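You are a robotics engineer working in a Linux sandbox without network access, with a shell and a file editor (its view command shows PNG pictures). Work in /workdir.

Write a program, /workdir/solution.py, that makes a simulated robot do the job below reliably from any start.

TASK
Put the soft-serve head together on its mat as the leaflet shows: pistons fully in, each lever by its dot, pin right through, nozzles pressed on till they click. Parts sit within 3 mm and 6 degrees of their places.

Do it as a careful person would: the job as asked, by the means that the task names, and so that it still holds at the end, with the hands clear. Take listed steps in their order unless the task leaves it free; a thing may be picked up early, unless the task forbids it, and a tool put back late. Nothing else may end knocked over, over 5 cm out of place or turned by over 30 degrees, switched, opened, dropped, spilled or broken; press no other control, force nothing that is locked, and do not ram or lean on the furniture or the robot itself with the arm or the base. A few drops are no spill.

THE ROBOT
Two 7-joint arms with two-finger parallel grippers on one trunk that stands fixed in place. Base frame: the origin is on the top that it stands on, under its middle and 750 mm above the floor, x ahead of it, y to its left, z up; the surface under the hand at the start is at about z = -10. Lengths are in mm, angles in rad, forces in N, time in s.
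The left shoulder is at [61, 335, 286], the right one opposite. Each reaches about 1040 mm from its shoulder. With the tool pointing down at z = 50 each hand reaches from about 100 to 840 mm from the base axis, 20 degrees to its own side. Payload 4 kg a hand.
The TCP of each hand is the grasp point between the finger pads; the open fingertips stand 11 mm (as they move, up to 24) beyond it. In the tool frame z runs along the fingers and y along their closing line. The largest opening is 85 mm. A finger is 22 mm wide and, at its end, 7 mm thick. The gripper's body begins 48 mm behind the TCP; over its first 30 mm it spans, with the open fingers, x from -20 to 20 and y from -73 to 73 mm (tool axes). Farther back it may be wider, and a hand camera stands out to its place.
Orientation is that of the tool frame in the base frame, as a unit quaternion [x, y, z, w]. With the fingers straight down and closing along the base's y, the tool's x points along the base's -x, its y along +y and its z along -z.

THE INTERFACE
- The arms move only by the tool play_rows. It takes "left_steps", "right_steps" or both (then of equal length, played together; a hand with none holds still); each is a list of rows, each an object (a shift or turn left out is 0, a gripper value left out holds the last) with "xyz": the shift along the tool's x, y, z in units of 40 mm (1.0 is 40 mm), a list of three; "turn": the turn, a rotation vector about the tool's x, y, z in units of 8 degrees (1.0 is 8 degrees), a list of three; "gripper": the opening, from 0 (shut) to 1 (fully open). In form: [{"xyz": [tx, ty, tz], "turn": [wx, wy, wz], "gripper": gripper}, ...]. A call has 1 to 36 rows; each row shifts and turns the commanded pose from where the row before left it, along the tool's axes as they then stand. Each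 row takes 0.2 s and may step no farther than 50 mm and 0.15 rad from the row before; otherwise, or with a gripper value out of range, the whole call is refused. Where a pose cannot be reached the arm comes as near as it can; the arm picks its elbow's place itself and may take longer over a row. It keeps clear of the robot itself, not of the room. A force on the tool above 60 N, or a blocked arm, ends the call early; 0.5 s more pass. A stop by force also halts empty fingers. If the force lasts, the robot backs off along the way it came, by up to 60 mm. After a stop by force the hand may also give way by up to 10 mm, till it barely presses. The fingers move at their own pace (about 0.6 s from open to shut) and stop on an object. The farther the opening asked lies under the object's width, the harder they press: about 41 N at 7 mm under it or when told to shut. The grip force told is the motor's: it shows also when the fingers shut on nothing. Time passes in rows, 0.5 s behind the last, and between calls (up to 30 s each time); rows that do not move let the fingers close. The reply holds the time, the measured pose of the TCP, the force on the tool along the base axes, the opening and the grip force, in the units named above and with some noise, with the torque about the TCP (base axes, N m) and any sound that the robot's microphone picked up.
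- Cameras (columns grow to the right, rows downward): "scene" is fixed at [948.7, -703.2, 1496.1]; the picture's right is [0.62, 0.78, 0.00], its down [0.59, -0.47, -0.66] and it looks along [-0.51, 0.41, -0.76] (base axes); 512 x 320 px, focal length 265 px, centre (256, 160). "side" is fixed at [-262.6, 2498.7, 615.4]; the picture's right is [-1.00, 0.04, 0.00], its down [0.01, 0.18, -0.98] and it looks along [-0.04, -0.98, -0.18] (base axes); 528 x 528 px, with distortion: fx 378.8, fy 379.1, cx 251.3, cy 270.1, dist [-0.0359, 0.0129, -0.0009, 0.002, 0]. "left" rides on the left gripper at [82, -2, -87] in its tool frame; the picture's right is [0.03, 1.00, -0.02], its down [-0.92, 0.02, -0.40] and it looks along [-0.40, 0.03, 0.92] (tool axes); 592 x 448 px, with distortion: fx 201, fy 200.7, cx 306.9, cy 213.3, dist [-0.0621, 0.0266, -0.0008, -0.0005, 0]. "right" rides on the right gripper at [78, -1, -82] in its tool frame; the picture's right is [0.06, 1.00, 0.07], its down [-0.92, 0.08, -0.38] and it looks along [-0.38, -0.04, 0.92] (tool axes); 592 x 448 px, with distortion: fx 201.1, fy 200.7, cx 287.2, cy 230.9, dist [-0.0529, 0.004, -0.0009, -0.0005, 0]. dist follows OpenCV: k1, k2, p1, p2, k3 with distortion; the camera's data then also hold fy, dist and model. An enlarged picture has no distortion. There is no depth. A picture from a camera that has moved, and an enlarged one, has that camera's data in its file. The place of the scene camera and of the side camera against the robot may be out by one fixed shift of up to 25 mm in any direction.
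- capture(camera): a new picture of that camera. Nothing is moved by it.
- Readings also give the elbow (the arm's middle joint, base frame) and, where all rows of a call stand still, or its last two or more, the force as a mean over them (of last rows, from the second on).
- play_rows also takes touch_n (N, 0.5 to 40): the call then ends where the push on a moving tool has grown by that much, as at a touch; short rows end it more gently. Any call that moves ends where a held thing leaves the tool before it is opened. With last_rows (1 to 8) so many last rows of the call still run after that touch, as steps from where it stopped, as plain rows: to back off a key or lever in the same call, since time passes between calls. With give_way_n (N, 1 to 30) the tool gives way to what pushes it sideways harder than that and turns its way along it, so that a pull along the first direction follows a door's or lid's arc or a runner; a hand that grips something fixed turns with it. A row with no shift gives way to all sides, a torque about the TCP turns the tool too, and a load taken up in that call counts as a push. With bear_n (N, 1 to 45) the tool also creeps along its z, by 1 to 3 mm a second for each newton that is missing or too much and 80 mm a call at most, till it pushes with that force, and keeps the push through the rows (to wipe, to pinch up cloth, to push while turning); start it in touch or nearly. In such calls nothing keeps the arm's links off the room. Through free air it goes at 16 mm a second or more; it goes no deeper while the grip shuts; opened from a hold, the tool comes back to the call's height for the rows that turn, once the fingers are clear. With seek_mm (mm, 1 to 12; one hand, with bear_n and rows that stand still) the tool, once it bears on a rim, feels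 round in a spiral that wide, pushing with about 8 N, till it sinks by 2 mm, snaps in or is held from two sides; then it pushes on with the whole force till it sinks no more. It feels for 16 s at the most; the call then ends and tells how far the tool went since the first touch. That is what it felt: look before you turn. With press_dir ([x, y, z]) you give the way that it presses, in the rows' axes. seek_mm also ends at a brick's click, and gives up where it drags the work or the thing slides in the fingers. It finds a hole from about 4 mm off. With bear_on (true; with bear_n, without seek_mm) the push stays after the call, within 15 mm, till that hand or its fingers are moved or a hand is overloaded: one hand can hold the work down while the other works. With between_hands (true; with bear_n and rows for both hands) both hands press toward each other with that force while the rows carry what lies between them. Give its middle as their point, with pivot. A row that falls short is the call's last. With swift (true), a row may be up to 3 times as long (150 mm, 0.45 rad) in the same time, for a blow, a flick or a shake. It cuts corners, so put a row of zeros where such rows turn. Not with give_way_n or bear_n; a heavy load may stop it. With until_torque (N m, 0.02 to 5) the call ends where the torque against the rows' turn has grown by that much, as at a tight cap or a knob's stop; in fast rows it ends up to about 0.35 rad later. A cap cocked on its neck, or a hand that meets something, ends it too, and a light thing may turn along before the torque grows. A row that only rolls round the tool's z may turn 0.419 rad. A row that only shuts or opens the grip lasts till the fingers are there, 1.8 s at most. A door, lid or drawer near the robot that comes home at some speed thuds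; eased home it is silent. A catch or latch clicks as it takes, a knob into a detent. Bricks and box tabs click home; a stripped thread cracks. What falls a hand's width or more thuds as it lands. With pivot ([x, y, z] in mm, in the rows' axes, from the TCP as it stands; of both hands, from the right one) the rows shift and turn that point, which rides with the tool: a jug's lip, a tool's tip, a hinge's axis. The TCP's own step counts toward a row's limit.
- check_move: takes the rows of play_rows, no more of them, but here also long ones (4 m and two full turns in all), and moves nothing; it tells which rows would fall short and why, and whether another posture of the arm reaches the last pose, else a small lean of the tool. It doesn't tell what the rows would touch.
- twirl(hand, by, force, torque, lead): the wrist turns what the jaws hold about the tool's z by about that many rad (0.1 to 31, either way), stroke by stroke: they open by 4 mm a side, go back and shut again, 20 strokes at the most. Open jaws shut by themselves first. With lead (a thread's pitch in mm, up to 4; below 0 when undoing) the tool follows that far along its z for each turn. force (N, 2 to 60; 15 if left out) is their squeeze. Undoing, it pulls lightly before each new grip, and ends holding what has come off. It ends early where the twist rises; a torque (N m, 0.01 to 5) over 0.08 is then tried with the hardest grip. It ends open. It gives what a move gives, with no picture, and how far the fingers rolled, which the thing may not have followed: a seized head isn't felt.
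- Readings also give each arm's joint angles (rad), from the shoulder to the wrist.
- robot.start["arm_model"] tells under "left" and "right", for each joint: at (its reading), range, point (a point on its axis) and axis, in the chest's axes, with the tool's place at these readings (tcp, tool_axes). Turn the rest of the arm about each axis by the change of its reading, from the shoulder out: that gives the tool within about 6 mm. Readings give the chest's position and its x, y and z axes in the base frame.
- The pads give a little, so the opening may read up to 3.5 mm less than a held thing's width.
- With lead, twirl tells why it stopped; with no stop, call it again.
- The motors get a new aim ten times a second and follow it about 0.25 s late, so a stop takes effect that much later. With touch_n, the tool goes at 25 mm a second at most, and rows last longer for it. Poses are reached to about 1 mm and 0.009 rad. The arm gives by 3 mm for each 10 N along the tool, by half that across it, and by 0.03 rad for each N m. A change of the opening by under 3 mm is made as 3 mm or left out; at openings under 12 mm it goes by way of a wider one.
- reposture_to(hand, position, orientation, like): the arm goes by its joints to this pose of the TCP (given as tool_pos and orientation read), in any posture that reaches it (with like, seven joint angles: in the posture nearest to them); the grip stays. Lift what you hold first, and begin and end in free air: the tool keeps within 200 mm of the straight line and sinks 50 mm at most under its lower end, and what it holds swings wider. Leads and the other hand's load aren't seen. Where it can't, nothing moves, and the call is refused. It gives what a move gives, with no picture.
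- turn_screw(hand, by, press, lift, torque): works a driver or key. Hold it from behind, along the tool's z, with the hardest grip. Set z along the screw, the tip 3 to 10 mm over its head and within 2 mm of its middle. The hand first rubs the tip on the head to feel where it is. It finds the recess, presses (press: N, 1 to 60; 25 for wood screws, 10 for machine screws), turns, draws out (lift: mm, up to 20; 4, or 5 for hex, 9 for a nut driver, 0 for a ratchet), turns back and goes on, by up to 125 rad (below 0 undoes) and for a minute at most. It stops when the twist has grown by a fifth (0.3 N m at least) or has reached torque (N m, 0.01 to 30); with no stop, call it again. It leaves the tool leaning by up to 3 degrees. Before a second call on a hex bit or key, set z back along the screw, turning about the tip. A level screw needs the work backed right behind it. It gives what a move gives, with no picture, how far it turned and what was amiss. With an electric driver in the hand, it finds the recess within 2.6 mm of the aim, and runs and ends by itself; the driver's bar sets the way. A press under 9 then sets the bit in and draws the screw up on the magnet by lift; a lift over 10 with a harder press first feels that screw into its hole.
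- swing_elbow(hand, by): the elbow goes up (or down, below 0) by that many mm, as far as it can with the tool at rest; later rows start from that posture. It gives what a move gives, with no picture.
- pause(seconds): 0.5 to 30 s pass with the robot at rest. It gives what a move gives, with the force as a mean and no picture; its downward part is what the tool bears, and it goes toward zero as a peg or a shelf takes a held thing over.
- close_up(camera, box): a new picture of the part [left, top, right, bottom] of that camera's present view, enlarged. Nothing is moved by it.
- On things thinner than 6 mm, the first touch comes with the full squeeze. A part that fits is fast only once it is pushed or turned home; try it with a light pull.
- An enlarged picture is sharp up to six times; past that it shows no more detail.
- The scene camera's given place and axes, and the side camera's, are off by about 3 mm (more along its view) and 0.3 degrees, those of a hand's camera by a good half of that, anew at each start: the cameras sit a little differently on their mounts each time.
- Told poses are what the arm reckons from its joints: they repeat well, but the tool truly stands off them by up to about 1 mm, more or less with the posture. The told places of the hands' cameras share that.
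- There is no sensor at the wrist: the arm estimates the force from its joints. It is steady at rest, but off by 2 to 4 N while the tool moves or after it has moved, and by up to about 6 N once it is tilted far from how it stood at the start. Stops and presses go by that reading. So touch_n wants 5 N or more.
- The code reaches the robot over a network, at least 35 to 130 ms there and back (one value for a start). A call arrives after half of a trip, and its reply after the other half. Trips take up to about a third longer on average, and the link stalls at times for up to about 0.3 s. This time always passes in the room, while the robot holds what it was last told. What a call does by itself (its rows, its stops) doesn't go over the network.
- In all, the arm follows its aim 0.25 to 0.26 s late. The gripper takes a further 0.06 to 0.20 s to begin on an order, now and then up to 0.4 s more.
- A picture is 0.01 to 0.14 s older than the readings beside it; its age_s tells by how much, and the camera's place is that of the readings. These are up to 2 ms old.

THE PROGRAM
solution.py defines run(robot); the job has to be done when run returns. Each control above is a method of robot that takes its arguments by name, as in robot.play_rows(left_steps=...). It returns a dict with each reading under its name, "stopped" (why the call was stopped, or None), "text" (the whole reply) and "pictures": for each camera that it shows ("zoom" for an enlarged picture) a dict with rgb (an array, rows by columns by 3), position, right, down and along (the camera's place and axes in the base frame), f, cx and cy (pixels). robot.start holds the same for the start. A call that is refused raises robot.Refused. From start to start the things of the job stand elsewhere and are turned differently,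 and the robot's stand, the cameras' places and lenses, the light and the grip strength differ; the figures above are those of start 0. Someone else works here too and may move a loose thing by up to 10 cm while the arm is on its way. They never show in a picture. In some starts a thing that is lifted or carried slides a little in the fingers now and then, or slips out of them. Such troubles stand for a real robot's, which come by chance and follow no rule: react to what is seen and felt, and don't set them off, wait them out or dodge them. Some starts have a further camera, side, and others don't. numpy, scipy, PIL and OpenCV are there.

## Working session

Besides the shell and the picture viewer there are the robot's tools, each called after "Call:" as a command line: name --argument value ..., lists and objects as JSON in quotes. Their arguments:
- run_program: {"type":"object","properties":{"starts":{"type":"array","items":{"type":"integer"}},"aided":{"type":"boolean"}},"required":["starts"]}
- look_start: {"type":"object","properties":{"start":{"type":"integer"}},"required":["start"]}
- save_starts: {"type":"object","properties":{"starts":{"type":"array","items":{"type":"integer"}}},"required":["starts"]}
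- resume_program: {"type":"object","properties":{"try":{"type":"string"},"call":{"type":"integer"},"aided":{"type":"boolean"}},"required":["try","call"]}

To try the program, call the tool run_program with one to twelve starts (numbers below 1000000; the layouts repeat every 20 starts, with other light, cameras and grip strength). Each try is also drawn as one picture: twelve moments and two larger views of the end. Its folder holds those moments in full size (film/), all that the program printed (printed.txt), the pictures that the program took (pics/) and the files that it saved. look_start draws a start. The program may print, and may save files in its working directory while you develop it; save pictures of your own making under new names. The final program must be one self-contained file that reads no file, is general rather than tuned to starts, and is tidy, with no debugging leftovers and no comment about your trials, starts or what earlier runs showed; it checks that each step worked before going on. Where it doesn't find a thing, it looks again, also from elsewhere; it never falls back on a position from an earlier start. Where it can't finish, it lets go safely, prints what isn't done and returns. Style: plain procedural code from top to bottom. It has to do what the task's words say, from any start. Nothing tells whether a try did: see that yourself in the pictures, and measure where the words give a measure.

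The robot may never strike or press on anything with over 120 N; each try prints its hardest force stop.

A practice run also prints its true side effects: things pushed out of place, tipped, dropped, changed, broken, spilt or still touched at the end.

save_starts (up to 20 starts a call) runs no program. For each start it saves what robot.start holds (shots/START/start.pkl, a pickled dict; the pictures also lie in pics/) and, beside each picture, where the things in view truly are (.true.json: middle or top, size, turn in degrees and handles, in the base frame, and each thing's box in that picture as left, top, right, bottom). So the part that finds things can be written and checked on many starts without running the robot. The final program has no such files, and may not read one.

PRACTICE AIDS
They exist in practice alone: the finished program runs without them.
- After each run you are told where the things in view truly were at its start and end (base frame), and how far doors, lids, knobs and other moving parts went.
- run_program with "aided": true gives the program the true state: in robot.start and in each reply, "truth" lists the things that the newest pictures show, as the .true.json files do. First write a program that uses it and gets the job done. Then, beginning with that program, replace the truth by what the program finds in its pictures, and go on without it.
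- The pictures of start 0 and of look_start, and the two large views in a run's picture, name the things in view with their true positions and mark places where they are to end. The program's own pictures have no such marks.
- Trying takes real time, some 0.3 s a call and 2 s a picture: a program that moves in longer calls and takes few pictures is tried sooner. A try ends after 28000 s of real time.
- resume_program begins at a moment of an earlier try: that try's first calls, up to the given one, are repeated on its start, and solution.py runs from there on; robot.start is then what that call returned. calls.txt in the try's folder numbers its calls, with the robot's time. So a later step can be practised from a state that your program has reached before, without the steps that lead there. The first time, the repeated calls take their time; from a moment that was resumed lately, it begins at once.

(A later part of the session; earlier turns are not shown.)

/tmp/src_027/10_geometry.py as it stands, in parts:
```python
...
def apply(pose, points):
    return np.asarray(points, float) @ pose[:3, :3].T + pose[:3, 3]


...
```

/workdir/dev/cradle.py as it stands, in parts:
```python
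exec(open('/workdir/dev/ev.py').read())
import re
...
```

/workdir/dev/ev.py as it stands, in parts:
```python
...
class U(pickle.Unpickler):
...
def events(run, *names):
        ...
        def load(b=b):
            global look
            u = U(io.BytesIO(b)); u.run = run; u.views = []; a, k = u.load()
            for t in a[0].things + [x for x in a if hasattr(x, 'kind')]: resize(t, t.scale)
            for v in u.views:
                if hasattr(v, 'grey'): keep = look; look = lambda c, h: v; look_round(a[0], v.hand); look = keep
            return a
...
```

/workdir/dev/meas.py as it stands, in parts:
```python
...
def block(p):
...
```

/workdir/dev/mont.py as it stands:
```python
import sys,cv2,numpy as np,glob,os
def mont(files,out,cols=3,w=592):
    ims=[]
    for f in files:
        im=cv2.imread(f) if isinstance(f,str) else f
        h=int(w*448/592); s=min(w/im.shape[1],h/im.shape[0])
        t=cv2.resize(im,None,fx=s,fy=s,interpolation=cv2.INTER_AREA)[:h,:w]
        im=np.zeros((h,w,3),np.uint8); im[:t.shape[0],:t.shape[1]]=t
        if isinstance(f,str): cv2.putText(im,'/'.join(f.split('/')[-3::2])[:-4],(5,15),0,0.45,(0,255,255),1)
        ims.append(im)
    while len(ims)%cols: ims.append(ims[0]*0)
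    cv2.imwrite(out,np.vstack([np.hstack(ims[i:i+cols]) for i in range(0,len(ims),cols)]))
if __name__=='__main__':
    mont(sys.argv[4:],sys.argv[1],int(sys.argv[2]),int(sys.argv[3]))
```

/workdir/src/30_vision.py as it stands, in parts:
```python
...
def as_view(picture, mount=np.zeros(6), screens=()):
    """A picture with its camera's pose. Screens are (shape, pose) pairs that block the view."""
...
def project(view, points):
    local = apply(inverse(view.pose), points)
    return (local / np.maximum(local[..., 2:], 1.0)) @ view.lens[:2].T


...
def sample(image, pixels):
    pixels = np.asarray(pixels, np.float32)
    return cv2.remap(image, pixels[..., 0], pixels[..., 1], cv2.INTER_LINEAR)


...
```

```bash
cd /workdir && cat src/20_shapes.py; cat dev/ev.py dev/ed.py dev/lg.py; ls shots | head -50
```

```text
# ---------------------------------------------------------------- the things, at nominal size
# Block: x runs along the row of bores, y from the spouts to the bores' mouths, z up from its foot.
# Parts: z runs from the end that goes in first (a lever: from its hub's foot) to the outer end.

MAT, BOARD = 6, 9.5
STATIONS = (-52, 0, 52)
COLOURS = ("brown", "yellow", "pink")


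def block_shape():
    pieces = [box((-83, 83), (-36, 36), (0, 48), 3)]
    for side in (-1, 1):
        pieces.append(circle((26 * side, -15, 48), Z, 5.2))
        for inner, outer in ((6.6, 45.4), (58.6, 74.9)):
            pieces += [box((inner * side, outer * side), (18.2, 35.9), (48, 67.7)),
                       circle((inner * side, 28, 59), -side * X, 3.6),
                       circle((outer * side, 28, 59), side * X, 3.6)]
    spout = lathe([(0, 11), (10, 11), (12, 9)])
    for x in STATIONS:
        pieces += [circle((x, -12, 48.1), Z, 7.5), circle((x, 36, 24), Y, 11.5),
                   circle((x, -48, 24), -Y, 6.5),
                   placed(spout, frame((x, -36, 24), axes_along(-Y, X)))]
    return join(pieces)


def lever_shape():
    return join([box((-5.8, 5.8), (-11.9, 15.9), (0.1, 21.9)), box((-5.8, 5.8), (16, 25.8), (7, 18.9)),
                 box((-5.8, 5.8), (18, 26), (-13, 7)), box((-4, 4), (20, 24), (-17, -16)),
                 circle((5.8, 4, 11), X, 4.2), circle((-5.8, 4, 11), -X, 4.2),
                 lathe([(22, 4), (33, 4), (33, 6.8), (37, 8.5), (71.2, 8.5), (75, 6)])])


def piston_shape():
    body = lathe([(0, 8.5), (2.5, 11), (69.7, 11), (69.7, 6), (81.3, 6), (81.3, 11), (93, 11),
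                  (94, 10)], 3)
    return join([body] + [shape(lathe([(z - 0.5, 11), (z + 0.5, 11)]).edges) for z in (9, 56)])


def nozzle_shape():
    """Its mouth has a chamfer, which only the body behind it can hide."""
    body, behind = (lathe([(z, 15), (18, 15), (23, 9)]) for z in (0, 1.4))
    return join([shape(body.edges, body.walls, behind.hulls, body.skin),
                 circle((0, 0, 0), -Z, 12.8), circle((0, 0, 1.4), -Z, 11.3)])


def lever_board_shape():
    pieces = [box((-130, 130), (-110, 110), (0, 9.5), 3.5), box((-60, 60), (-95, -71), (9.5, 32))]
    for x in (-75, 0, 75):
        pieces += [box((x - 12, x + 12), (-28, -2), (9.5, 30)), box((x - 15, x + 15), (58, 77.5), (9.5, 14))]
        for side in (-1, 1):
            pieces += [box((x + 6.7 * side, x + 12 * side), (-28, -2), (30, 40)),
                       box((x + 15.5 * side, x + 18.5 * side), (58, 77.5), (9.5, 22.5))]
    return join(pieces)


def piston_board_shape():
    pieces = [box((-130, 130), (-100, 100), (0, 9.5), 3.5)]
    for x, y, side in itertools.product((-75, 0, 75), (-24.5, -68.5), (-1, 1)):
        post, room = (box((x + 11.4 * side, x + 15.7 * side), (y - half, y + half), (9.5, 26)) for half in (4, 5))
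        pieces += [post, shape(skin=room.skin)]
    for x, side in itertools.product((-50, 50), (-1, 1)):
        pieces.append(box((x - 4, x + 4), (72 + 3.5 * side, 72 + 9.6 * side), (9.5, 29.5)))
    return join(pieces)


def leaflet_shape():
    """The sheet, facing along x with the middle of its foot at the origin, and the room that its stand takes."""
    sheet = placed(box((-3, 0), (-210, 210), (0, 297), 10), frame(axes=turn(-27 * DEG * Y)))
    return join([sheet, shape(skin=box((-190, -70), (-210, 210), (0, 130), 16).skin)])


SHAPES = {
    "block": block_shape(),
    "piston": piston_shape(),
    "nozzle": nozzle_shape(),
    "stopper": lathe([(0, 3.6), (2, 4.75), (19.3, 4.75), (19.3, 8), (33.4, 8), (34.9, 6.5)], 1.2),
    "lever": lever_shape(),
    "pin": join([lathe([(0, 0.6), (6, 2.8)], 0.5), lathe([(6, 2.8), (154, 2.8)], 5),
                 lathe([(154, 7.9), (168.2, 7.9), (170, 6.5)], 1)]),
    "lever board": lever_board_shape(),
    "piston board": piston_board_shape(),
    "leaflet": leaflet_shape(),
}


def new_thing(kind, colour=None, scale=1.0, seat=None):
    """A thing of the job. Its pose is None while that isn't known.

    A part's seat is its place in the block's frame, and in_block its pose there once it is put in.
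    """
    return Record(kind=kind, colour=colour, scale=scale, form=placed(SHAPES[kind], np.eye(4), scale),
                  pose=None, last_seen=np.array([570.0, 0, 0]), seat=seat, in_block=None,
                  home=False, clicked=False, presses=0, attempts=0, tried=[])


def resize(thing, scale):
    thing.scale, thing.form = scale, placed(SHAPES[thing.kind], np.eye(4), scale)


def fingertip(gap):
    """How far the fingertips stand beyond the TCP at an opening."""
    return np.sqrt(57.15 ** 2 - (gap / 2 - 5.8) ** 2) - 32.6


def pads_shape():
    """The open fingers' pads in the tool frame, with only their straight, free edges."""
    pads = join([box((-11, 11), (42.6 * side, 50.1 * side), (-26.3, 11.2), 1.5) for side in (-1, 1)])
    x, y, z = pads.edges[:, :3].T
    pads.edges = pads.edges[((abs(x) < 6) | (z < 6)) & ((abs(y) < 50) | (z > 0))]
    return pads


PADS = pads_shape()
FULL_GAP = 85


@functools.cache
def gripper_shape(gap):
    """The hand with its wrist and camera, in the tool frame."""
    half, tip = min(gap, FULL_GAP) / 2, fingertip(min(gap, FULL_GAP))
    pieces = [box((-20, 20), (-42, 42), (-95, -48), 8), lathe([(-230, 42), (-150, 39), (-92, 39)], 8),
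              lathe([(-355, 46), (-260, 46), (-230, 42)], 12),
              box((-55, -30), (-18, 18), (-122, -78), 8), box((62, 102), (-25, 25), (-120, -76), 8),
              box((30, 70), (-15, 15), (-128, -98), 8), box((30, 74), (-48, 48), (-165, -132), 8)]
    for side in (-1, 1):
        pieces += [box((-11, 11), (side * half, side * (half + 7.5)), (tip - 38, tip)),
                   box((-8, 8), (side * (half + 7), side * (half + 13.5)), (tip - 40, tip - 6), 4),
                   box((-14, 14), (side * half, side * (half + 16)), (tip - 60, tip - 37), 4),
                   box((-14, 14), (side * (half + 14), side * (half + 34)), (-60, tip - 43), 4),
                   box((-20, 20), (side * 8, side * (half + 14)), (-80, tip - 58), 6),
                   box((-14, 14), (side * 40, side * (62 + 0.3 * half)), (-95, -38), 6)]
    return join(pieces)


import sys, pickle, glob, time, io, json, os; sys.path.insert(0, '/workdir/dev')
for f in sorted(glob.glob('/workdir/src/*.py')): exec(compile(open(f).read(), f, 'exec'))
from mont import mont
np.set_printoptions(precision=2, suppress=True, linewidth=190)
@functools.lru_cache(4)
def pics(run):
    out = {}
    for f in glob.glob(run + '/pics/*.json'):
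        if 'true' in f: continue
        p = json.load(open(f)); out[tuple(p['position']), p['f'], p['cx'], p['cy'], p.get('age_s')] = (f[:-4] + 'png', p)
    return out
class U(pickle.Unpickler):
    def persistent_load(s, p):
        if p[0] == 'none': return None
        if p[0] == 'plain': return p[1]
        if p[0] == 'form': return None if p[1] is None else gripper_shape(p[1])
        f, pic = pics(s.run)[p[1]['key']]; v = as_view(dict(pic, rgb=cv2.imread(f)[:, :, ::-1])); vars(v).update(p[1]); s.views.append(v); return v
def events(run, *names):
    run = run if os.path.isdir(run) else '/workdir/runs/' + run
    out, f = [], open(run + '/events.pkl', 'rb')
    while True:
        try: name, n, truth, b = pickle.load(f)
        except Exception: return out
        def load(b=b):
            global look
            u = U(io.BytesIO(b)); u.run = run; u.views = []; a, k = u.load()
            for t in a[0].things + [x for x in a if hasattr(x, 'kind')]: resize(t, t.scale)
            for v in u.views:
                if hasattr(v, 'grey'): keep = look; look = lambda c, h: v; look_round(a[0], v.hand); look = keep
            return a
        if not names or name in names: out.append(Record(name=name, n=n, truth=truth, load=load))
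NAMES = {'pin': 'pivot pin', 'nozzle': 'star nozzle', 'stopper': 'air bleed stopper', 'block': 'dispenser block'}
def terr(t, truth, pose=None):
    pose = t.pose if pose is None else pose; n = NAMES.get(t.kind, name_of(t))
    if pose is None or n not in truth: return np.full(3, np.nan)
    return min((middle(t.form, pose) - x for x in truth[n]), key=norm)
def draw(view, items, im=None, r=14):
    if im is None: im = view.rgb[:, :, ::-1].copy()
    for form, pose in items:
        P, D, W = outline(form, pose, view.pose[:3, 3]); P = P[W > 0]; W = W[W > 0]; k = visible(view, P, items)
        for p, w in zip(project(view, P[k]), W[k]):
            cv2.circle(im, tuple(int(x) for x in np.round(p * 16)), r, (255, 0, 255) if w > .5 else (255, 128, 0), -1, cv2.LINE_AA, 4)
    return im
def runs(*ns): return [r for n in ns for r in sorted(glob.glob(f'/workdir/runs/{n:03d}_start*'), key=lambda r: int(r.split('start')[1]))]
def sub(p, a, b, n=1):
    p = '/workdir/src/' + p; s = open(p).read(); assert s.count(a) >= 1, (p, a); assert n == 0 or s.count(a) == n, (p, a, s.count(a)); open(p, 'w').write(s.replace(a, b))
def redef(p, name, new):
    import re
    p = '/workdir/src/' + p; s = open(p).read(); a = s.index(f'def {name}(')
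    m = re.search(r'\n\n\n(?=\S)|\n*\Z', s[a:]); b = a + m.start()
    open(p, 'w').write(s[:a] + new.strip('\n') + s[b:] if new else s[:a] + s[a + m.end():])
"""compact view of a log: lg.py run from to"""
import sys, re, glob
run = glob.glob(f'/workdir/runs/*{sys.argv[1]}')[0] if not sys.argv[1].startswith('/') else sys.argv[1]
a, b = (int(x) for x in (sys.argv[2:4] or (0, 99999))); skip = sys.argv[4] if len(sys.argv) > 4 else 'ZZZ'
acc = []
def nums(s): return [float(x) for x in re.findall(r'-?\d+\.?\d*', s)]
def flush():
    if acc: print('   ', ' '.join(acc)); acc.clear()
def r1(s): return re.sub(r'\s+', ' ', re.sub(r'-?\d+\.\d*', lambda m: f'{float(m[0]):.1f}'.replace('-0.0', '0').replace('.0', ''), s)).replace('[ ', '[').replace(' ]', ']')
for l in open(run + '/log.txt'):
    m = re.match(r'\s*([\d.]+) #(\d+) c\d+ [. ]*(.*)', l)
    if not m: continue
    t, n, s = float(m[1]), int(m[2]), m[3]
    if not a <= n <= b or re.search(skip, s): continue
    if s.startswith(('best_push', 'aim ', 'pick_up ->')) or 'changed by as much' in s: continue
    if s.startswith('glide'):
        g = re.match(r'glide (\w)\w+ (.*?) ?(True|False) off \[(.*?)\] F \[(.*?)\] oth \[(.*?)\] (.*)', s)
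        off, F, O = nums(g[4]), nums(g[5]), nums(g[6]); k = max(range(3), key=lambda i: abs(F[i]))
        p = nums(g[7]) or [0,0,0]; pos = p[2] if 'seat' in g[7] else p[k]
        acc.append(f"{'' if g[3]=='True' else '!'}{pos:.1f}/{off[k]:.0f}/{'xyz'[k]}{F[k]:.0f}"); continue
    flush()
    if s.startswith('follow'):
        g = re.match(r'follow (.*?) (True|False) (\S+) (\[.*?\]) ?(\d*)(.*)', s); s = f"f {g[1]} {'' if g[2]=='True' else 'NO '}{g[3]} g{g[5]}" + r1(re.sub(r'moved \[.*?\] \S+deg' if g[5] != '1' else 'ZZ', '', g[6]))
    elif s.startswith(('insert', 'brace', 'search', 'enter', 'feed', 'press  ')): s = re.split(r'[{<]', s)[0][:30]
    else: s = r1(s)[:130]
    print(f'{t:.0f} #{n}', s)
flush()
0
1
10
1001
11
12
13
14
15
16
18
19
2
20
21
22
23
3
37
4
41
5
54321
57
6
7
8
9
999997
```

View /workdir/runs/034_start221/film.png

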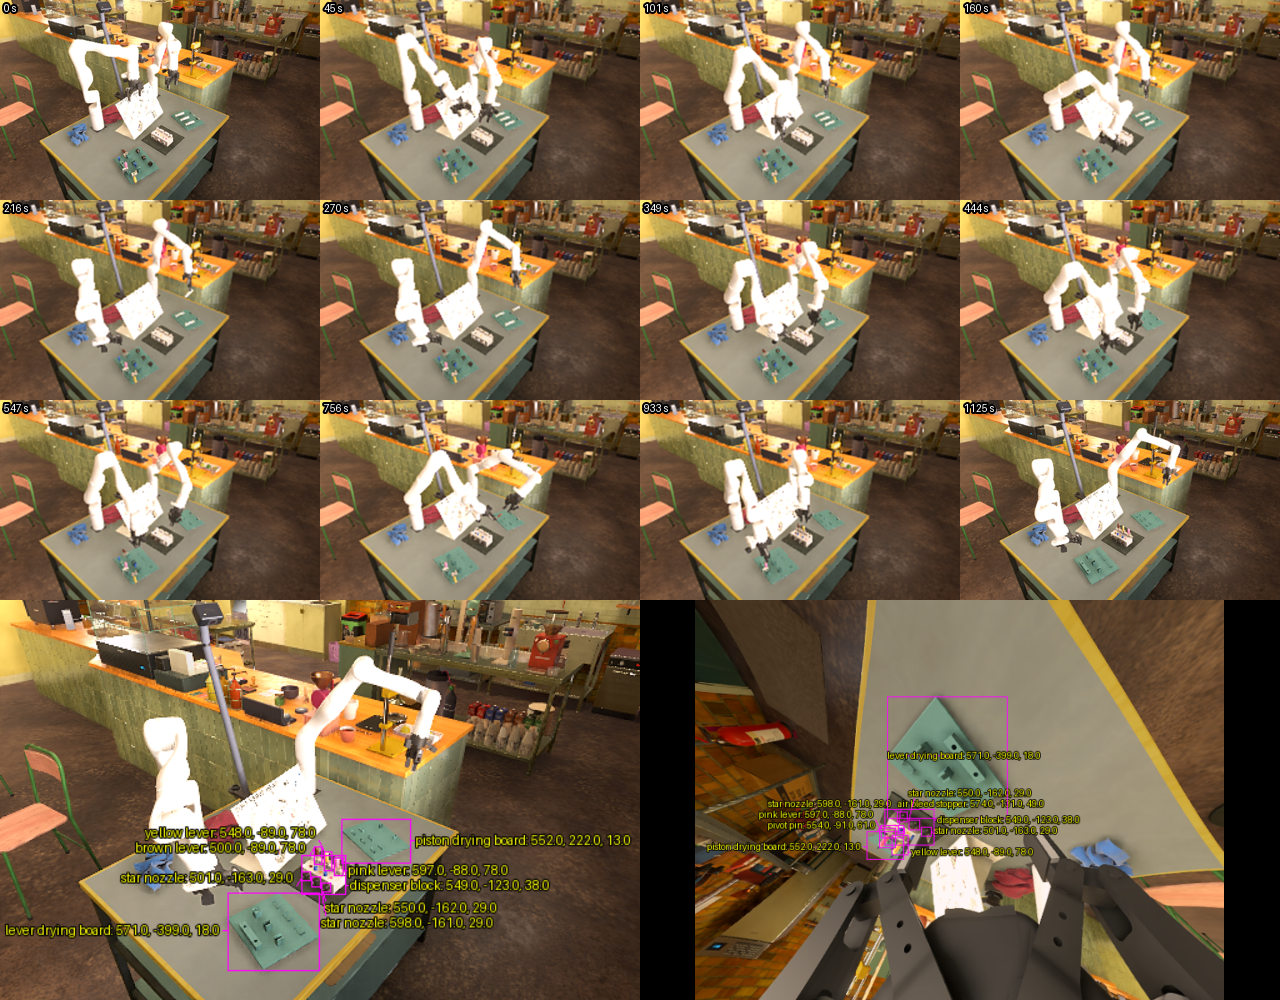

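```bash
cd /workdir && ls shots/1 shots/1/pics shots/21/pics shots/41/pics runs/034_start221 | head -70; cat shots/1/pics/*scene.true.json | head -60
```

```text
runs/034_start221:
calls.txt
events.pkl
film
film.png
leaf_left.jpg
leaf_right.jpg
log.txt
o0025.jpg
o0026.jpg
o0027.jpg
o0028.jpg
o0033.jpg
o0034.jpg
o0035.jpg
o0036.jpg
o0039.jpg
o0040.jpg
o0044.jpg
o0045.jpg
o0046.jpg
o0047.jpg
o0050.jpg
o0054.jpg
o0055.jpg
o0060.jpg
o0061.jpg
o0062.jpg
o0063.jpg
o0066.jpg
o0073.jpg
o0074.jpg
o0077.jpg
o0083.jpg
o0093.jpg
o0110.jpg
o0123.jpg
o0126.jpg
o0129.jpg
o0135.jpg
o0138.jpg
o0141.jpg
o0144.jpg
o0146.jpg
o0149.jpg
o0152.jpg
o0154.jpg
o0164.jpg
o0167.jpg
o0173.jpg
o0176.jpg
o0179.jpg
o0182.jpg
o0184.jpg
o0187.jpg
o0189.jpg
o0197.jpg
o0200.jpg
o0206.jpg
o0209.jpg
o0212.jpg
o0215.jpg
o0217.jpg
o0220.jpg
o0222.jpg
o0230.jpg
o0234.jpg
o0240.jpg
o0244.jpg
o0247.jpg
{"time_s": 0.0, "things": [{"name": "piston", "centre": [608.0, 169.0, 25.0], "size": [20.0, 20.0, 88.0], "yaw": 161.0, "tilt": 90, "foot_top_z": [13.0, 37.0], "box": [290, 194, 304, 202]}, {"name": "piston", "centre": [542.0, 191.0, 25.0], "size": [20.0, 20.0, 88.0], "yaw": 161.0, "tilt": 90, "foot_top_z": [13.0, 37.0], "box": [284, 187, 297, 195]}, {"name": "piston", "centre": [476.0, 213.0, 25.0], "size": [20.0, 20.0, 88.0], "yaw": 161.0, "tilt": 90, "foot_top_z": [13.0, 37.0], "box": [278, 181, 291, 188]}, {"name": "pivot pin", "centre": [573.0, 286.0, 25.0], "size": [15.0, 15.0, 158.0], "yaw": -109.0, "tilt": 90, "foot_top_z": [16.0, 34.0]}, {"name": "brown lever", "centre": [445.0, -389.0, 14.0], "size": [16.0, 35.0, 85.0], "yaw": -14.0, "tilt": 99, "foot_top_z": [-1.0, 28.0], "box": [206, 236, 215, 249]}, {"name": "yellow lever", "centre": [645.0, -474.0, 16.0], "size": [16.0, 35.0, 85.0], "yaw": -118.0, "tilt":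 90, "foot_top_z": [7.0, 26.0], "box": [219, 268, 227, 286]}, {"name": "pink lever", "centre": [578.0, -493.0, 57.0], "size": [16.0, 35.0, 85.0], "yaw": 147.0, "tilt": 0, "foot_top_z": [14.0, 99.0], "box": [207, 260, 215, 273]}, {"name": "air bleed stopper", "centre": [471.0, -455.0, 25.0], "size": [15.0, 15.0, 33.0], "yaw": 33.0, "tilt": 0, "foot_top_z": [9.0, 42.0]}, {"name": "air bleed stopper", "centre": [591.0, -421.0, 25.0], "size": [15.0, 15.0, 33.0], "yaw": -22.0, "tilt": 0, "foot_top_z": [9.0, 42.0]}, {"name": "star nozzle", "centre": [652.0, -351.0, 26.0], "size": [28.0, 28.0, 21.0], "yaw": -99.0, "tilt": 90, "foot_top_z": [9.0, 43.0], "box": [240, 256, 247, 263]}, {"name": "star nozzle", "centre": [586.0, -340.0, 26.0], "size": [28.0, 28.0, 21.0], "yaw": 167.0, "tilt": 90, "foot_top_z": [9.0, 43.0]}, {"name": "star nozzle", "centre": [513.0, -325.0, 26.0], "size": [28.0, 28.0, 21.0], "yaw": 79.0, "tilt": 90, "foot_top_z": [9.0, 43.0]}, {"name": "lever drying board", "centre": [570.0, -399.0, 18.0], "size": [205.0, 242.0, 37.0], "yaw": 77.0, "tilt": 0, "foot_top_z": [0.0, 37.0], "box": [195, 233, 255, 289]}, {"name": "soft-serve head leaflet", "centre": [267.0, -54.0, 132.0], "size": [420.0, 193.0, 265.0], "yaw": 99.0, "tilt": 0, "foot_top_z": [0.0, 265.0], "box": [196, 140, 262, 222]}, {"name": "piston drying board", "centre": [552.0, 222.0, 13.0], "size": [186.0, 242.0, 27.0], "yaw": 71.0, "tilt": 0, "foot_top_z": [0.0, 27.0], "box": [272, 175, 318, 209]}, {"name": "dispenser block", "centre": [551.0, -119.0, 38.0], "size": [155.0, 63.0, 78.0], "yaw": 1.0, "tilt": 90, "foot_top_z": [6.0, 70.0], "box": [245, 206, 274, 233]}]}
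```

```bash
cd /workdir && ls shots/1/ shots/1/pics shots/21/pics shots/41/pics; ls runs/034_start221/pics | grep -v zoom | grep png | head -40; ls runs/034_start221/film; python dev/lg.py 034_start221 0 125 'glide' | cut -c1-200 | head -90
```

```text
shots/1/:
pics
start.pkl

shots/1/pics:
000_left.json
000_left.png
000_left.true.json
000_right.json
000_right.png
000_right.true.json
000_scene.json
000_scene.png
000_scene.true.json
000_side.json
000_side.png
000_side.true.json

shots/21/pics:
000_left.json
000_left.png
000_left.true.json
000_right.json
000_right.png
000_right.true.json
000_scene.json
000_scene.png
000_scene.true.json
000_side.json
000_side.png
000_side.true.json

shots/41/pics:
000_left.json
000_left.png
000_left.true.json
000_right.json
000_right.png
000_right.true.json
000_scene.json
000_scene.png
000_scene.true.json
000_side.json
000_side.png
000_side.true.json
000_left.png
000_right.png
000_scene.png
000_side.png
011_left.png
012_right.png
029_left.png
038_left.png
046_right.png
062_right.png
077_right.png
085_right.png
101_left.png
113_left.png
122_left.png
132_left.png
143_left.png
146_left.png
538_right.png
541_right.png
00_0s.png
01_45s.png
02_101s.png
03_160s.png
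04_216s.png
05_270s.png
06_349s.png
07_444s.png
08_547s.png
09_756s.png
10_933s.png
11_1125s.png
28 #10 find_level block [view view] -> True
28 #10 find_level leaflet [view view] -> True
50 #22 block <[550.4 -113.4 6.8] z[0 0 1] x[1 0 0]> 154.5 0.7 err[-0.6 0 0.3] {'left': array([-1.3, -0.4, 3, 0 , 0 , 0]), 'right': array(
50 #22 search  list5 [576.92 176.89  
83 #24 find_level piston board [view] -> True
88 #32 find_level piston board [view view] -> True
88 #33 recognise piston 74% [25, 33] <[556 232.7 24] z[-0.3 -0.9 0] x[0.1 0 1]> err[0.1 0.2 -0.8]
88 #34 recognise piston 70% [26, 34] <[489.4 255 23.1] z[-0.3 -0.9 0] x[0 0 1]> err[-0.2 -0.6 -1.1]
88 #35 recognise piston 76% [27, 35] <[622.1 210.1 24.8] z[-0.3 -0.9 0] x[0 0 1]> err[0.2 -0.4 -0.3]
88 #36 recognise pin 30% [28, 36] <[498 311 28.2] z[0.9 -0.3 0] x[0 0 1]> err[-0.1 -1.1 1.5]
88 #36 search  list9 [ 583.84 -403.07
101 #38 find_level lever board [view] -> True
107 #53 find_level lever board [view view] -> True
107 #54 recognise nozzle 52% [39, 54] <[661.6 -350.4 26.4] z[-1 0.1 0.1] x[0.1 0 1]> err[-1 0.8 1]
107 #55 recognise nozzle 49% [40, 55] <[583.3 -348.9 26.7] z[0.2 1 0] x[0 0 1]> err[-0.5 1.6 0.8]
107 #56 recognise nozzle 36% [41, 56] None 
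107 #59 recognise stopper 37% [44, 59] None 
107 #60 recognise stopper 47% [45, 60] <[470.6 -453 10.5] z[0 0 1] x[1 0 0]> err[-1.4 2 1.7]
107 #61 recognise brown lever 54% [46, 61] <[477.6 -388.6 18.8] z[-1 0.2 -0.2] x[0.2 0 -1]> err[0.2 1.2 0.4]
107 #62 recognise yellow lever 47% [47, 62] <[618 -467.9 17.3] z[0.9 -0.5 0] x[0 -0.1 -1]> err[-1.1 2 1.1]
107 #63 recognise pink lever 51% [50, 63] <[580.5 -486 27.8] z[0 0 1] x[-0.9 0.5 0]> err[-1 0.4 -2.4]
143 #65 find_level lever board [view view view] -> True
143 #66 recognise nozzle 23% [56, 66] None 
143 #66 recognise nozzle 28% [41, 66] None 
143 #67 recognise nozzle 13% [42, 67] None 
143 #69 recognise nozzle 17% [57, 69] None 
143 #70 recognise stopper 23% [59, 70] None 
143 #70 recognise stopper 37% [44, 70] None 
159 #72 find_level lever board list4 -> True
159 #73 recognise nozzle 59% [66, 73] <[502.2 -322.4 25.4] z[1 -0.2 0] x[0 0 1]> err[-1.3 0.6 -0.5]
159 #74 recognise stopper 35% [59, 74] None 
159 #74 recognise stopper 57% [44, 74] <[589.1 -420.7 5.1] z[0 0 1] x[1 0 0]> err[-1.9 -0.9 -3.7]
159 #74 fit_part piston 
159 #74 pick_up piston 
159 #74 best_pick piston -> {hand=left tool=<[19 0 2.1] z[-0.7 0 0.7] x[-0.7 0 -0.7]> width=20.5 opening=36.5}
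184 #77 f piston 0.80 g9 err[-0.1 0.2 0.4] 
189 #81 close_on left piston -> True
189 #81 grab left 20.4
190 #83 f piston 0.75 g1 moved [-0.1 0.4 0.2] 0.3deg err[0.1 -0.3 -0.1] 
190 #83 hand_over left piston 
190 #83 lay_down left piston 
198 #87 TEXT reposture_to stopped (left hand): the force on the tool passed its limit at 78 N (the readings are from after the stop); the 
204 #88 stand_aside right -> True
204 #89 TEXT reposture_to stopped (left hand): the force on the tool passed its limit at 74 N (the readings are from after the stop); the 
205 #90 TEXT reposture_to stopped (left hand): the force on the tool passed its limit at 66 N (the readings are from after the stop); the 
210 #91 stand_aside left -> True
210 #92 TEXT reposture_to stopped (left hand): the force on the tool passed its limit at 92 N (the readings are from after the stop); the 
212 #92 withdraw 
212 #92 fit_part piston 
212 #93 f piston 0.72 g1 moved [0.6 -1.1 1.2] 0.4deg err[-0.2 1.1 0.5] 
212 #93 hand_over left piston 
212 #93 lay_down left piston 
216 #96 TEXT reposture_to stopped (left hand): the force on the tool passed its limit at 60 N (the readings are from after the stop); the 
220 #97 stand_aside right -> True
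220 #98 TEXT reposture_to stopped (left hand): the force on the tool passed its limit at 126 N (the readings are from after the stop); the
221 #99 TEXT reposture_to stopped (left hand): the force on the tool passed its limit at 68 N (the readings are from after the stop); the 
225 #100 stand_aside left -> True
225 #101 TEXT reposture_to stopped (left hand): the force on the tool passed its limit at 83 N (the readings are from after the stop); the 
228 #101 withdraw 
228 #101 lay_down left piston 
231 #104 TEXT reposture_to stopped (left hand): the force on the tool passed its limit at 122 N (the readings are from after the stop); the
236 #105 stand_aside right -> True
236 #106 TEXT reposture_to stopped (left hand): the force on the tool passed its limit at 89 N (the readings are from after the stop); the 
237 #107 TEXT reposture_to stopped (left hand): the force on the tool passed its limit at 67 N (the readings are from after the stop); the 
241 #108 stand_aside left -> True
241 #109 TEXT reposture_to stopped (left hand): the force on the tool passed its limit at 74 N (the readings are from after the stop); the 
244 #109 withdraw 
244 #109 fit_part piston 
244 #110 f piston 0.74 g1 moved [-0.3 1.8 -2.4] 0.3deg err[-0.1 -0.9 0.4] 
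244 #110 hand_over left piston 
244 #110 lay_down left piston 
252 #114 let_go left 32.4 
252 #115 TEXT play_rows heard: thud
254 #116 LOSE the piston was laid down
254 #116 withdraw 
254 #116 fit_part piston 
254 #116 find_again piston 
254 #117 TEXT reposture_to stopped (left hand): the arm was blocked (hand on something outside); the commanded pose is now the measured one
258 #118 stand_aside left -> True
258 #119 stand_aside right -> True
258 #119 search  [piston] [523.59 397.4
```

```bash
cd /workdir && mkdir -p v && P=runs/034_start221/pics; python dev/mont.py v/a.jpg 3 592 $P/000_left.png $P/029_left.png $P/101_left.png $P/143_left.png $P/146_left.png $P/000_side.png
```

```text
(no output)
```

View /workdir/v/a.jpg

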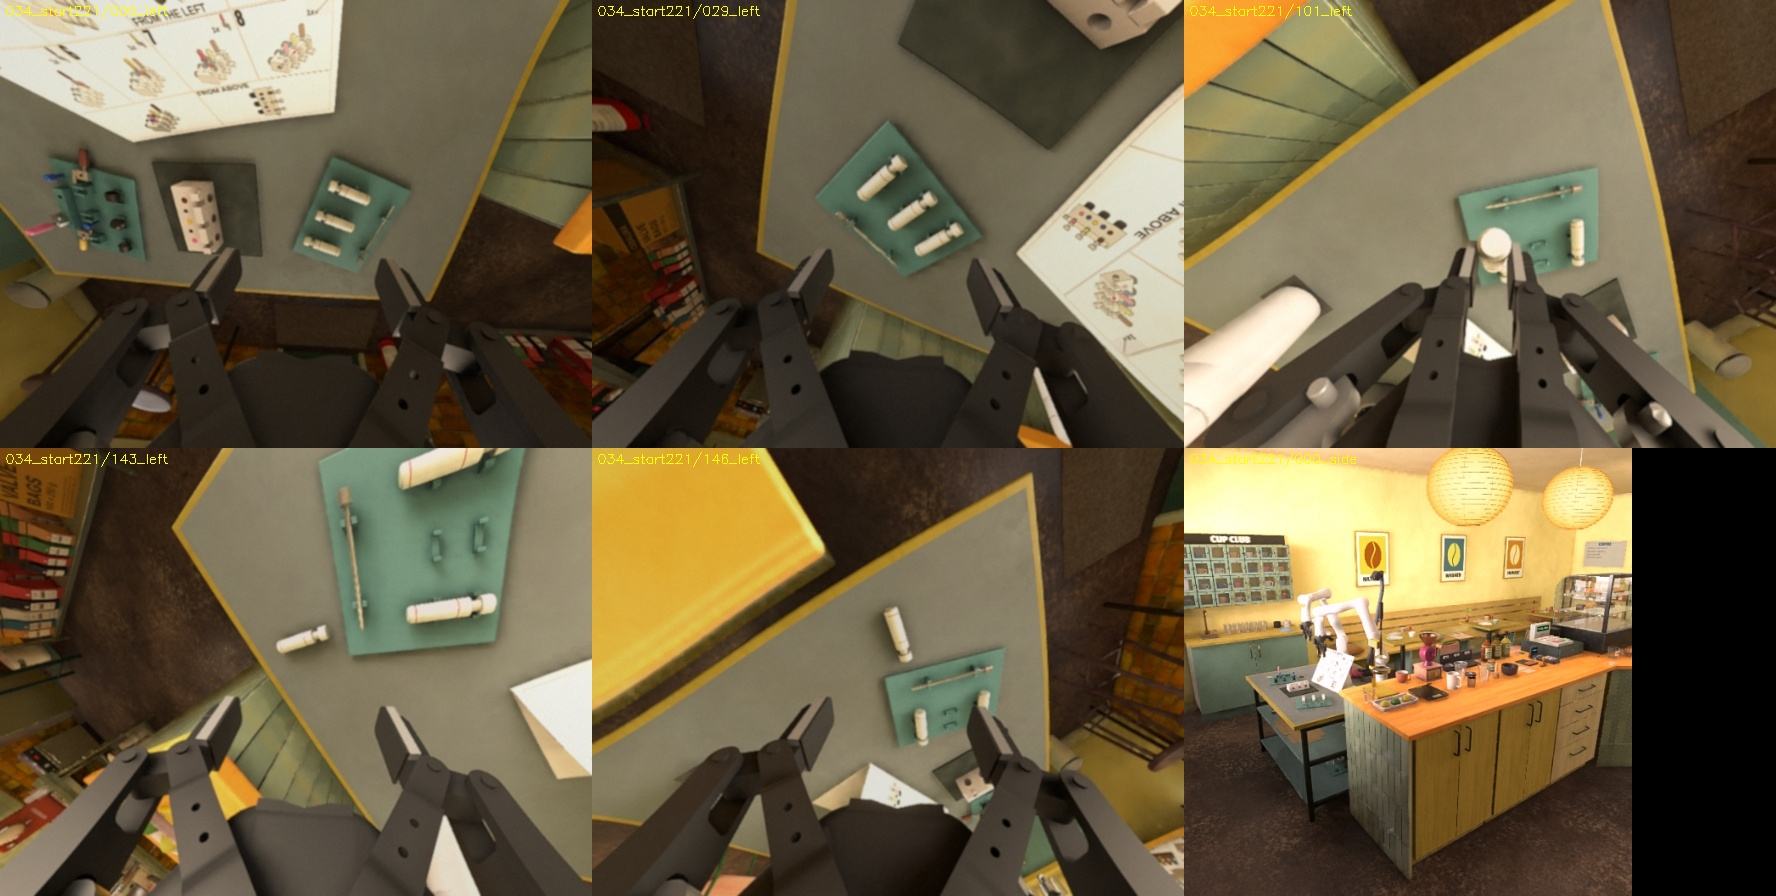

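```bash
cd /workdir && cat src/30_vision.py | sed -n 1,60p; grep -n "^def " src/10_geometry.py src/50_finding.py
```

```text
# ---------------------------------------------------------------- pictures

def mounted(told, mount):
    """A camera's true pose, from the told one and its shift and turn on its mount."""
    return told @ frame(mount[:3], turn(mount[3:]))


def as_view(picture, mount=np.zeros(6), screens=()):
    """A picture with its camera's pose. Screens are (shape, pose) pairs that block the view."""
    axes = np.stack([picture["right"], picture["down"], picture["along"]], 1)
    told = frame(picture["position"], axes_along(axes[:, 2], axes[:, 0]))
    lens = np.array([[picture["f"], 0, picture["cx"] - 0.5],
                     [0, picture.get("fy", picture["f"]), picture["cy"] - 0.5], [0, 0, 1]])
    rgb = np.ascontiguousarray(picture["rgb"], np.uint8)
    if picture.get("dist") is not None:
        rgb = cv2.undistort(rgb, lens, np.array(picture["dist"], float))
    tone = cv2.GaussianBlur((rgb.astype(np.float32) / 255) ** 0.8, (0, 0), 0.9)
    slopes = [cv2.Sobel(tone, cv2.CV_32F, *order, scale=0.125) for order in ((1, 0), (0, 1))]
    return Record(rgb=rgb, slopes=slopes, lens=lens, told=told, pose=mounted(told, mount),
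                  screens=list(screens))


def project(view, points):
    local = apply(inverse(view.pose), points)
    return (local / np.maximum(local[..., 2:], 1.0)) @ view.lens[:2].T


def ray(view, pixels):
    pixels = np.asarray(pixels, float)
    flat = (pixels - view.lens[:2, 2]) / np.diag(view.lens)[:2]
    return unit(np.concatenate([flat, np.ones_like(flat[..., :1])], -1)) @ view.pose[:3, :3].T


def on_level(view, pixels, height):
    """Where the rays of pixels meet a level plane."""
    eye, rays = view.pose[:3, 3], ray(view, pixels)
    return eye + rays * (height - eye[2]) / np.minimum(rays[..., 2:], -1e-3)


def in_picture(view, pixels, border=3):
    size = np.array(view.rgb.shape[1::-1])
    return ((pixels > border) & (pixels < size - 1 - border)).all(-1)


def sample(image, pixels):
    pixels = np.asarray(pixels, np.float32)
    return cv2.remap(image, pixels[..., 0], pixels[..., 1], cv2.INTER_LINEAR)


def visible(view, points, screens):
    """Indices of the points that show in the view."""
    keep = np.flatnonzero(in_picture(view, project(view, points)))
    for form, pose in list(screens) + view.screens:
        if len(keep) and form.hulls:
            keep = keep[~hides(form, pose, view.pose[:3, 3], points[keep])]
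    return keep


def match_edges(view, form, pose, reach, screens=()):
    """Looks for the picture's edges within reach of those that the shape would show.
src/10_geometry.py:21:def norm(v):
src/10_geometry.py:25:def unit(v):
src/10_geometry.py:30:def dot(a, b):
src/10_geometry.py:34:def turn(vector):
src/10_geometry.py:38:def turn_between(a, b):
src/10_geometry.py:43:def frame(origin=(0, 0, 0), axes=np.eye(3)):
src/10_geometry.py:49:def axes_along(z, x):
src/10_geometry.py:57:def inverse(pose):
src/10_geometry.py:61:def apply(pose, points):
src/10_geometry.py:65:def shifted(pose, shift):
src/10_geometry.py:69:def advanced(pose, distance):
src/10_geometry.py:74:def turned(pose, vector, pivot):
src/10_geometry.py:78:def heading(angle):
src/10_geometry.py:84:def shape(edges=(), walls=(), hulls=(), skin=()):
src/10_geometry.py:98:def join(pieces):
src/10_geometry.py:103:def placed(form, pose, scale=1.0):
src/10_geometry.py:115:def fractions(length, spacing):
src/10_geometry.py:120:def spokes(count):
src/10_geometry.py:125:def box(xs, ys, zs, spacing=2.5):
src/10_geometry.py:141:def circle(centre, normal, radius):
src/10_geometry.py:149:def lathe(profile, spacing=2.0):
src/10_geometry.py:172:def middle(form, pose):
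src/10_geometry.py:176:def lowest(form, pose):
src/10_geometry.py:180:def distance_to(form, pose, points):
src/10_geometry.py:186:def hides(form, pose, eye, points):
src/10_geometry.py:198:def outline(form, pose, eye):
src/50_finding.py:20:def tint_of(rgb):
src/50_finding.py:25:def level_grid(centre, radius, spacing, height):
src/50_finding.py:31:def look_round(cell, hand):
src/50_finding.py:49:def likeness(view, rgb, colour):
src/50_finding.py:57:def rectangle(half_x, half_y, z):
src/50_finding.py:74:def level_guesses(cell, thing, views, around, radius):
src/50_finding.py:92:def find_level(cell, thing, views, around, radius):
src/50_finding.py:105:def calibrate(cell, pad_views, block_views):
src/50_finding.py:142:def along_rays(pose, place, views, slides):
src/50_finding.py:147:def size_block(cell, views):
src/50_finding.py:169:def bar(length, width, angle, size):
src/50_finding.py:176:def gloss(view, rgb):
src/50_finding.py:186:def blobs(cell, view, part, around, radius):
src/50_finding.py:227:def meeting(first, second):
src/50_finding.py:235:def rolls_of(part, step):
src/50_finding.py:239:def part_guesses(part, centre, sightings):
src/50_finding.py:254:def look_alikes(part, pose, views):
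src/50_finding.py:265:def best_fit(views, form, poses, reach, count, screens=(), hold=FREE):
src/50_finding.py:274:def screens_near(cell, place, but=()):
src/50_finding.py:278:def may_be(cell, part, first, second):
src/50_finding.py:286:def lacks_star(part, pose, view, screens):
src/50_finding.py:295:def recognise(cell, part, sightings):
src/50_finding.py:311:def missing(things):
src/50_finding.py:315:def spot(cell, hand, wide, parts, around, earlier):
src/50_finding.py:334:def search(cell, things, around, viewpoints=VIEWPOINTS):
```

```bash
cd /workdir && sed -n 1,221p src/10_geometry.py | sed -n 95,221p
```

```text
                  firsts=np.cumsum([0] + [len(hull) for hull in hulls])[:-1])


def join(pieces):
    return shape(np.vstack([p.edges for p in pieces]), np.vstack([p.walls for p in pieces]),
                 [hull for p in pieces for hull in p.hulls], np.vstack([p.skin for p in pieces]))


def placed(form, pose, scale=1.0):
    """The shape scaled about its origin and then moved to a pose."""
    axes, origin = pose[:3, :3], pose[:3, 3]
    edges = (form.edges.reshape(-1, 3) @ axes.T).reshape(-1, 12)
    edges[:, :3] = scale * edges[:, :3] + origin
    walls = np.c_[apply(pose, scale * form.walls[:, :3]), form.walls[:, 3:6] @ axes.T,
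                  scale * form.walls[:, 6], form.walls[:, 7]]
    hulls = [np.c_[h[:, :3] @ axes.T, scale * h[:, 3] + h[:, :3] @ axes.T @ origin]
             for h in form.hulls]
    return shape(edges, walls, hulls, apply(pose, scale * form.skin))


def fractions(length, spacing):
    count = max(1, int(length / spacing + 0.37))
    return (np.arange(count)[:, None] + 0.5) / count


def spokes(count):
    angles = 2 * np.pi * np.arange(count) / count
    return np.c_[np.cos(angles), np.sin(angles), np.zeros(count)]


def box(xs, ys, zs, spacing=2.5):
    spans = np.sort(np.array([xs, ys, zs], float), axis=1)
    sizes, axes = spans[:, 1] - spans[:, 0], np.eye(3)
    edges = []
    for (a, b, c), i, j in itertools.product([(0, 1, 2), (1, 2, 0), (2, 0, 1)], (0, 1), (0, 1)):
        steps = spans[a, 0] + sizes[a] * fractions(sizes[a], spacing)
        points = steps * axes[a] + spans[b, i] * axes[b] + spans[c, j] * axes[c]
        rest = np.r_[axes[a], (2 * i - 1) * axes[b], (2 * j - 1) * axes[c]]
        edges.append(np.c_[points, np.tile(rest, (len(points), 1))])
    ticks = [np.linspace(*span, 2 + int(size / spacing / 1.5)) for span, size in zip(spans, sizes)]
    grid = np.stack(np.meshgrid(*ticks), -1).reshape(-1, 3)
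    skin = grid[((grid == spans[:, 0]) | (grid == spans[:, 1])).any(1)]
    hull = np.c_[np.r_[-axes, axes], np.r_[-spans[:, 0], spans[:, 1]]]
    return shape(np.vstack(edges), hulls=[hull], skin=skin)


def circle(centre, normal, radius):
    """A dot or the mouth of a hole on a flat face."""
    out = spokes(20)
    up = np.tile(Z, (20, 1))
    flat = shape(np.c_[radius * out, np.cross(Z, out), up, up])
    return placed(flat, frame(centre, axes_along(normal, X)))


def lathe(profile, spacing=2.0):
    """A round body about z, from (z, radius) pairs with z rising."""
    profile = np.array(profile, float)
    closed = np.r_[[[profile[0, 0], 0]], profile, [[profile[-1, 0], 0]]]
    runs = unit(np.diff(closed, axis=0))
    out, sides = spokes(24), spokes(12)
    edges, walls, hulls, skin = [], [], [], [closed[[0, -1], :1] * Z]
    for (z, radius), below, above in zip(profile, runs, runs[1:]):
        edges.append(np.c_[radius * out + z * Z, np.cross(Z, out),
                           below[0] * out - below[1] * Z, above[0] * out - above[1] * Z])
        skin.append(radius * out + z * Z)
    for (z0, r0), (z1, r1) in zip(profile, profile[1:]):
        if z1 > z0:
            taper = (r1 - r0) / (z1 - z0)
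            for z in z0 + (z1 - z0) * fractions(z1 - z0, spacing)[:, 0]:
                walls.append([0, 0, z, 0, 0, 1, r0 + taper * (z - z0), taper])
            for z in z0 + (z1 - z0) * fractions(z1 - z0, 2 * spacing)[:, 0]:
                skin.append((r0 + taper * (z - z0)) * sides + z * Z)
            mantle = np.c_[sides - taper * Z, np.full(12, 0.98 * r0 - taper * z0)]
            hulls.append(np.r_[mantle / np.hypot(1, taper), [[0, 0, -1, -z0], [0, 0, 1, z1]]])
    return shape(np.vstack(edges), walls, hulls, np.vstack(skin))


def middle(form, pose):
    return apply(pose, (form.skin.min(0) + form.skin.max(0)) / 2)


def lowest(form, pose):
    return (form.skin @ pose[2, :3]).min() + pose[2, 3]


def distance_to(form, pose, points):
    """How far points lie outside a shape, at least; below 0 they are inside."""
    heights = apply(inverse(pose), points) @ form.planes[:, :3].T - form.planes[:, 3]
    return np.maximum.reduceat(heights, form.firsts, axis=1).min(1)


def hides(form, pose, eye, points):
    """Which of the points the shape hides from the eye."""
    into = inverse(pose)
    normals, offsets = form.planes[:, :3], form.planes[:, 3] - 0.4
    near = apply(into, points) @ normals.T - offsets
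    far = apply(into, eye) @ normals.T - offsets
    crossing = near / (near - far + 1e-9)
    enters = np.maximum.reduceat(np.where(near > far, crossing, 0), form.firsts, axis=1)
    leaves = np.minimum.reduceat(np.where(near > far, 1, crossing), form.firsts, axis=1)
    return ((np.maximum(enters, 0) < leaves) & (leaves < 1)).any(1)


def outline(form, pose, eye):
    """Places, directions and weights of a shape's edges as seen from the eye."""
    eye = apply(inverse(pose), eye)
    edges, walls = form.edges, form.walls
    view = unit(eye - edges[:, :3])
    first, second = dot(view, edges[:, 6:9]), dot(view, edges[:, 9:])
    flatness = dot(edges[:, 6:9], edges[:, 9:])
    crease = np.where(flatness > 0.999, first > 0.2, np.where(flatness < 0.5, 0.4, 0.1))
    weights = np.where(np.minimum(first, second) > 0, crease, np.maximum(first, second) > 0)
    centre, axis, radius, taper = walls[:, :3], walls[:, 3:6], walls[:, 6:7], walls[:, 7:]
    height = dot(eye - centre, axis)[:, None]
    across = eye - centre - height * axis
    cosine = (radius + taper * height) / np.maximum(norm(across)[:, None], 1e-6)
    sine = np.sqrt(np.maximum(1 - cosine ** 2, 0))
    points, directions, weights = [edges[:, :3]], [edges[:, 3:6]], [weights]
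    for side in (-1, 1):
        out = cosine * unit(across) + side * sine * np.cross(axis, unit(across))
        points.append(centre + radius * out)
        directions.append(axis + taper * out)
        weights.append(1.0 * (sine[:, 0] > 0.1))
    return (apply(pose, np.vstack(points)), np.vstack(directions) @ pose[:3, :3].T,
            np.concatenate(weights))
```

```bash
cd /workdir && cat > /tmp/t.py <<'E'
exec(open('/workdir/dev/ev.py').read())
R='/workdir/runs/034_start221/pics/'
def V(n):
    p=json.load(open(R+n+'.json')); return as_view(dict(p,rgb=cv2.imread(R+n+'.png')[:,:,::-1]))
cell=events('034_start221','best_pick')[0].load()[0]
B=cell.block.pose; print(B, cell.table)
ims=[]
for names,z in ((['000_left','146_left','000_scene'],cell.table),(['146_left','132_left','000_scene'],170)):
  for n in names:
    v=V(n)
    xs=np.arange(-800,500,2.2); ys=np.arange(1200,-900,-2.2)
    g=np.stack(np.meshgrid(xs,ys),-1); P=apply(B,np.concatenate([g,np.zeros_like(g[...,:1])],-1)); P[...,2]=z
    im=sample(v.rgb,project(v,P))[:,:,::-1].copy()
    for y in range(-800,1200,100):
        r=int((1200-y)/2.2); cv2.line(im,(0,r),(600,r),(255,0,255),1); cv2.putText(im,str(y),(0,r-2),0,.4,(255,255,0))
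    for x in range(-800,500,200):
        c=int((x+800)/2.2); cv2.line(im,(c,0),(c,1000),(255,0,255),1); cv2.putText(im,str(x),(c,12),0,.4,(255,255,0))
    ims.append(im)
cv2.imwrite('/workdir/v/a.jpg',np.vstack([np.hstack(ims[:3]),np.hstack(ims[3:])[:380]]))
E
python /tmp/t.py
```

```text
[[   1.     -0.01   -0.    550.39]
 [   0.01    1.     -0.   -113.45]
 [   0.      0.      1.      6.76]
 [   0.      0.      0.      1.  ]] 0.7595887022040948
```

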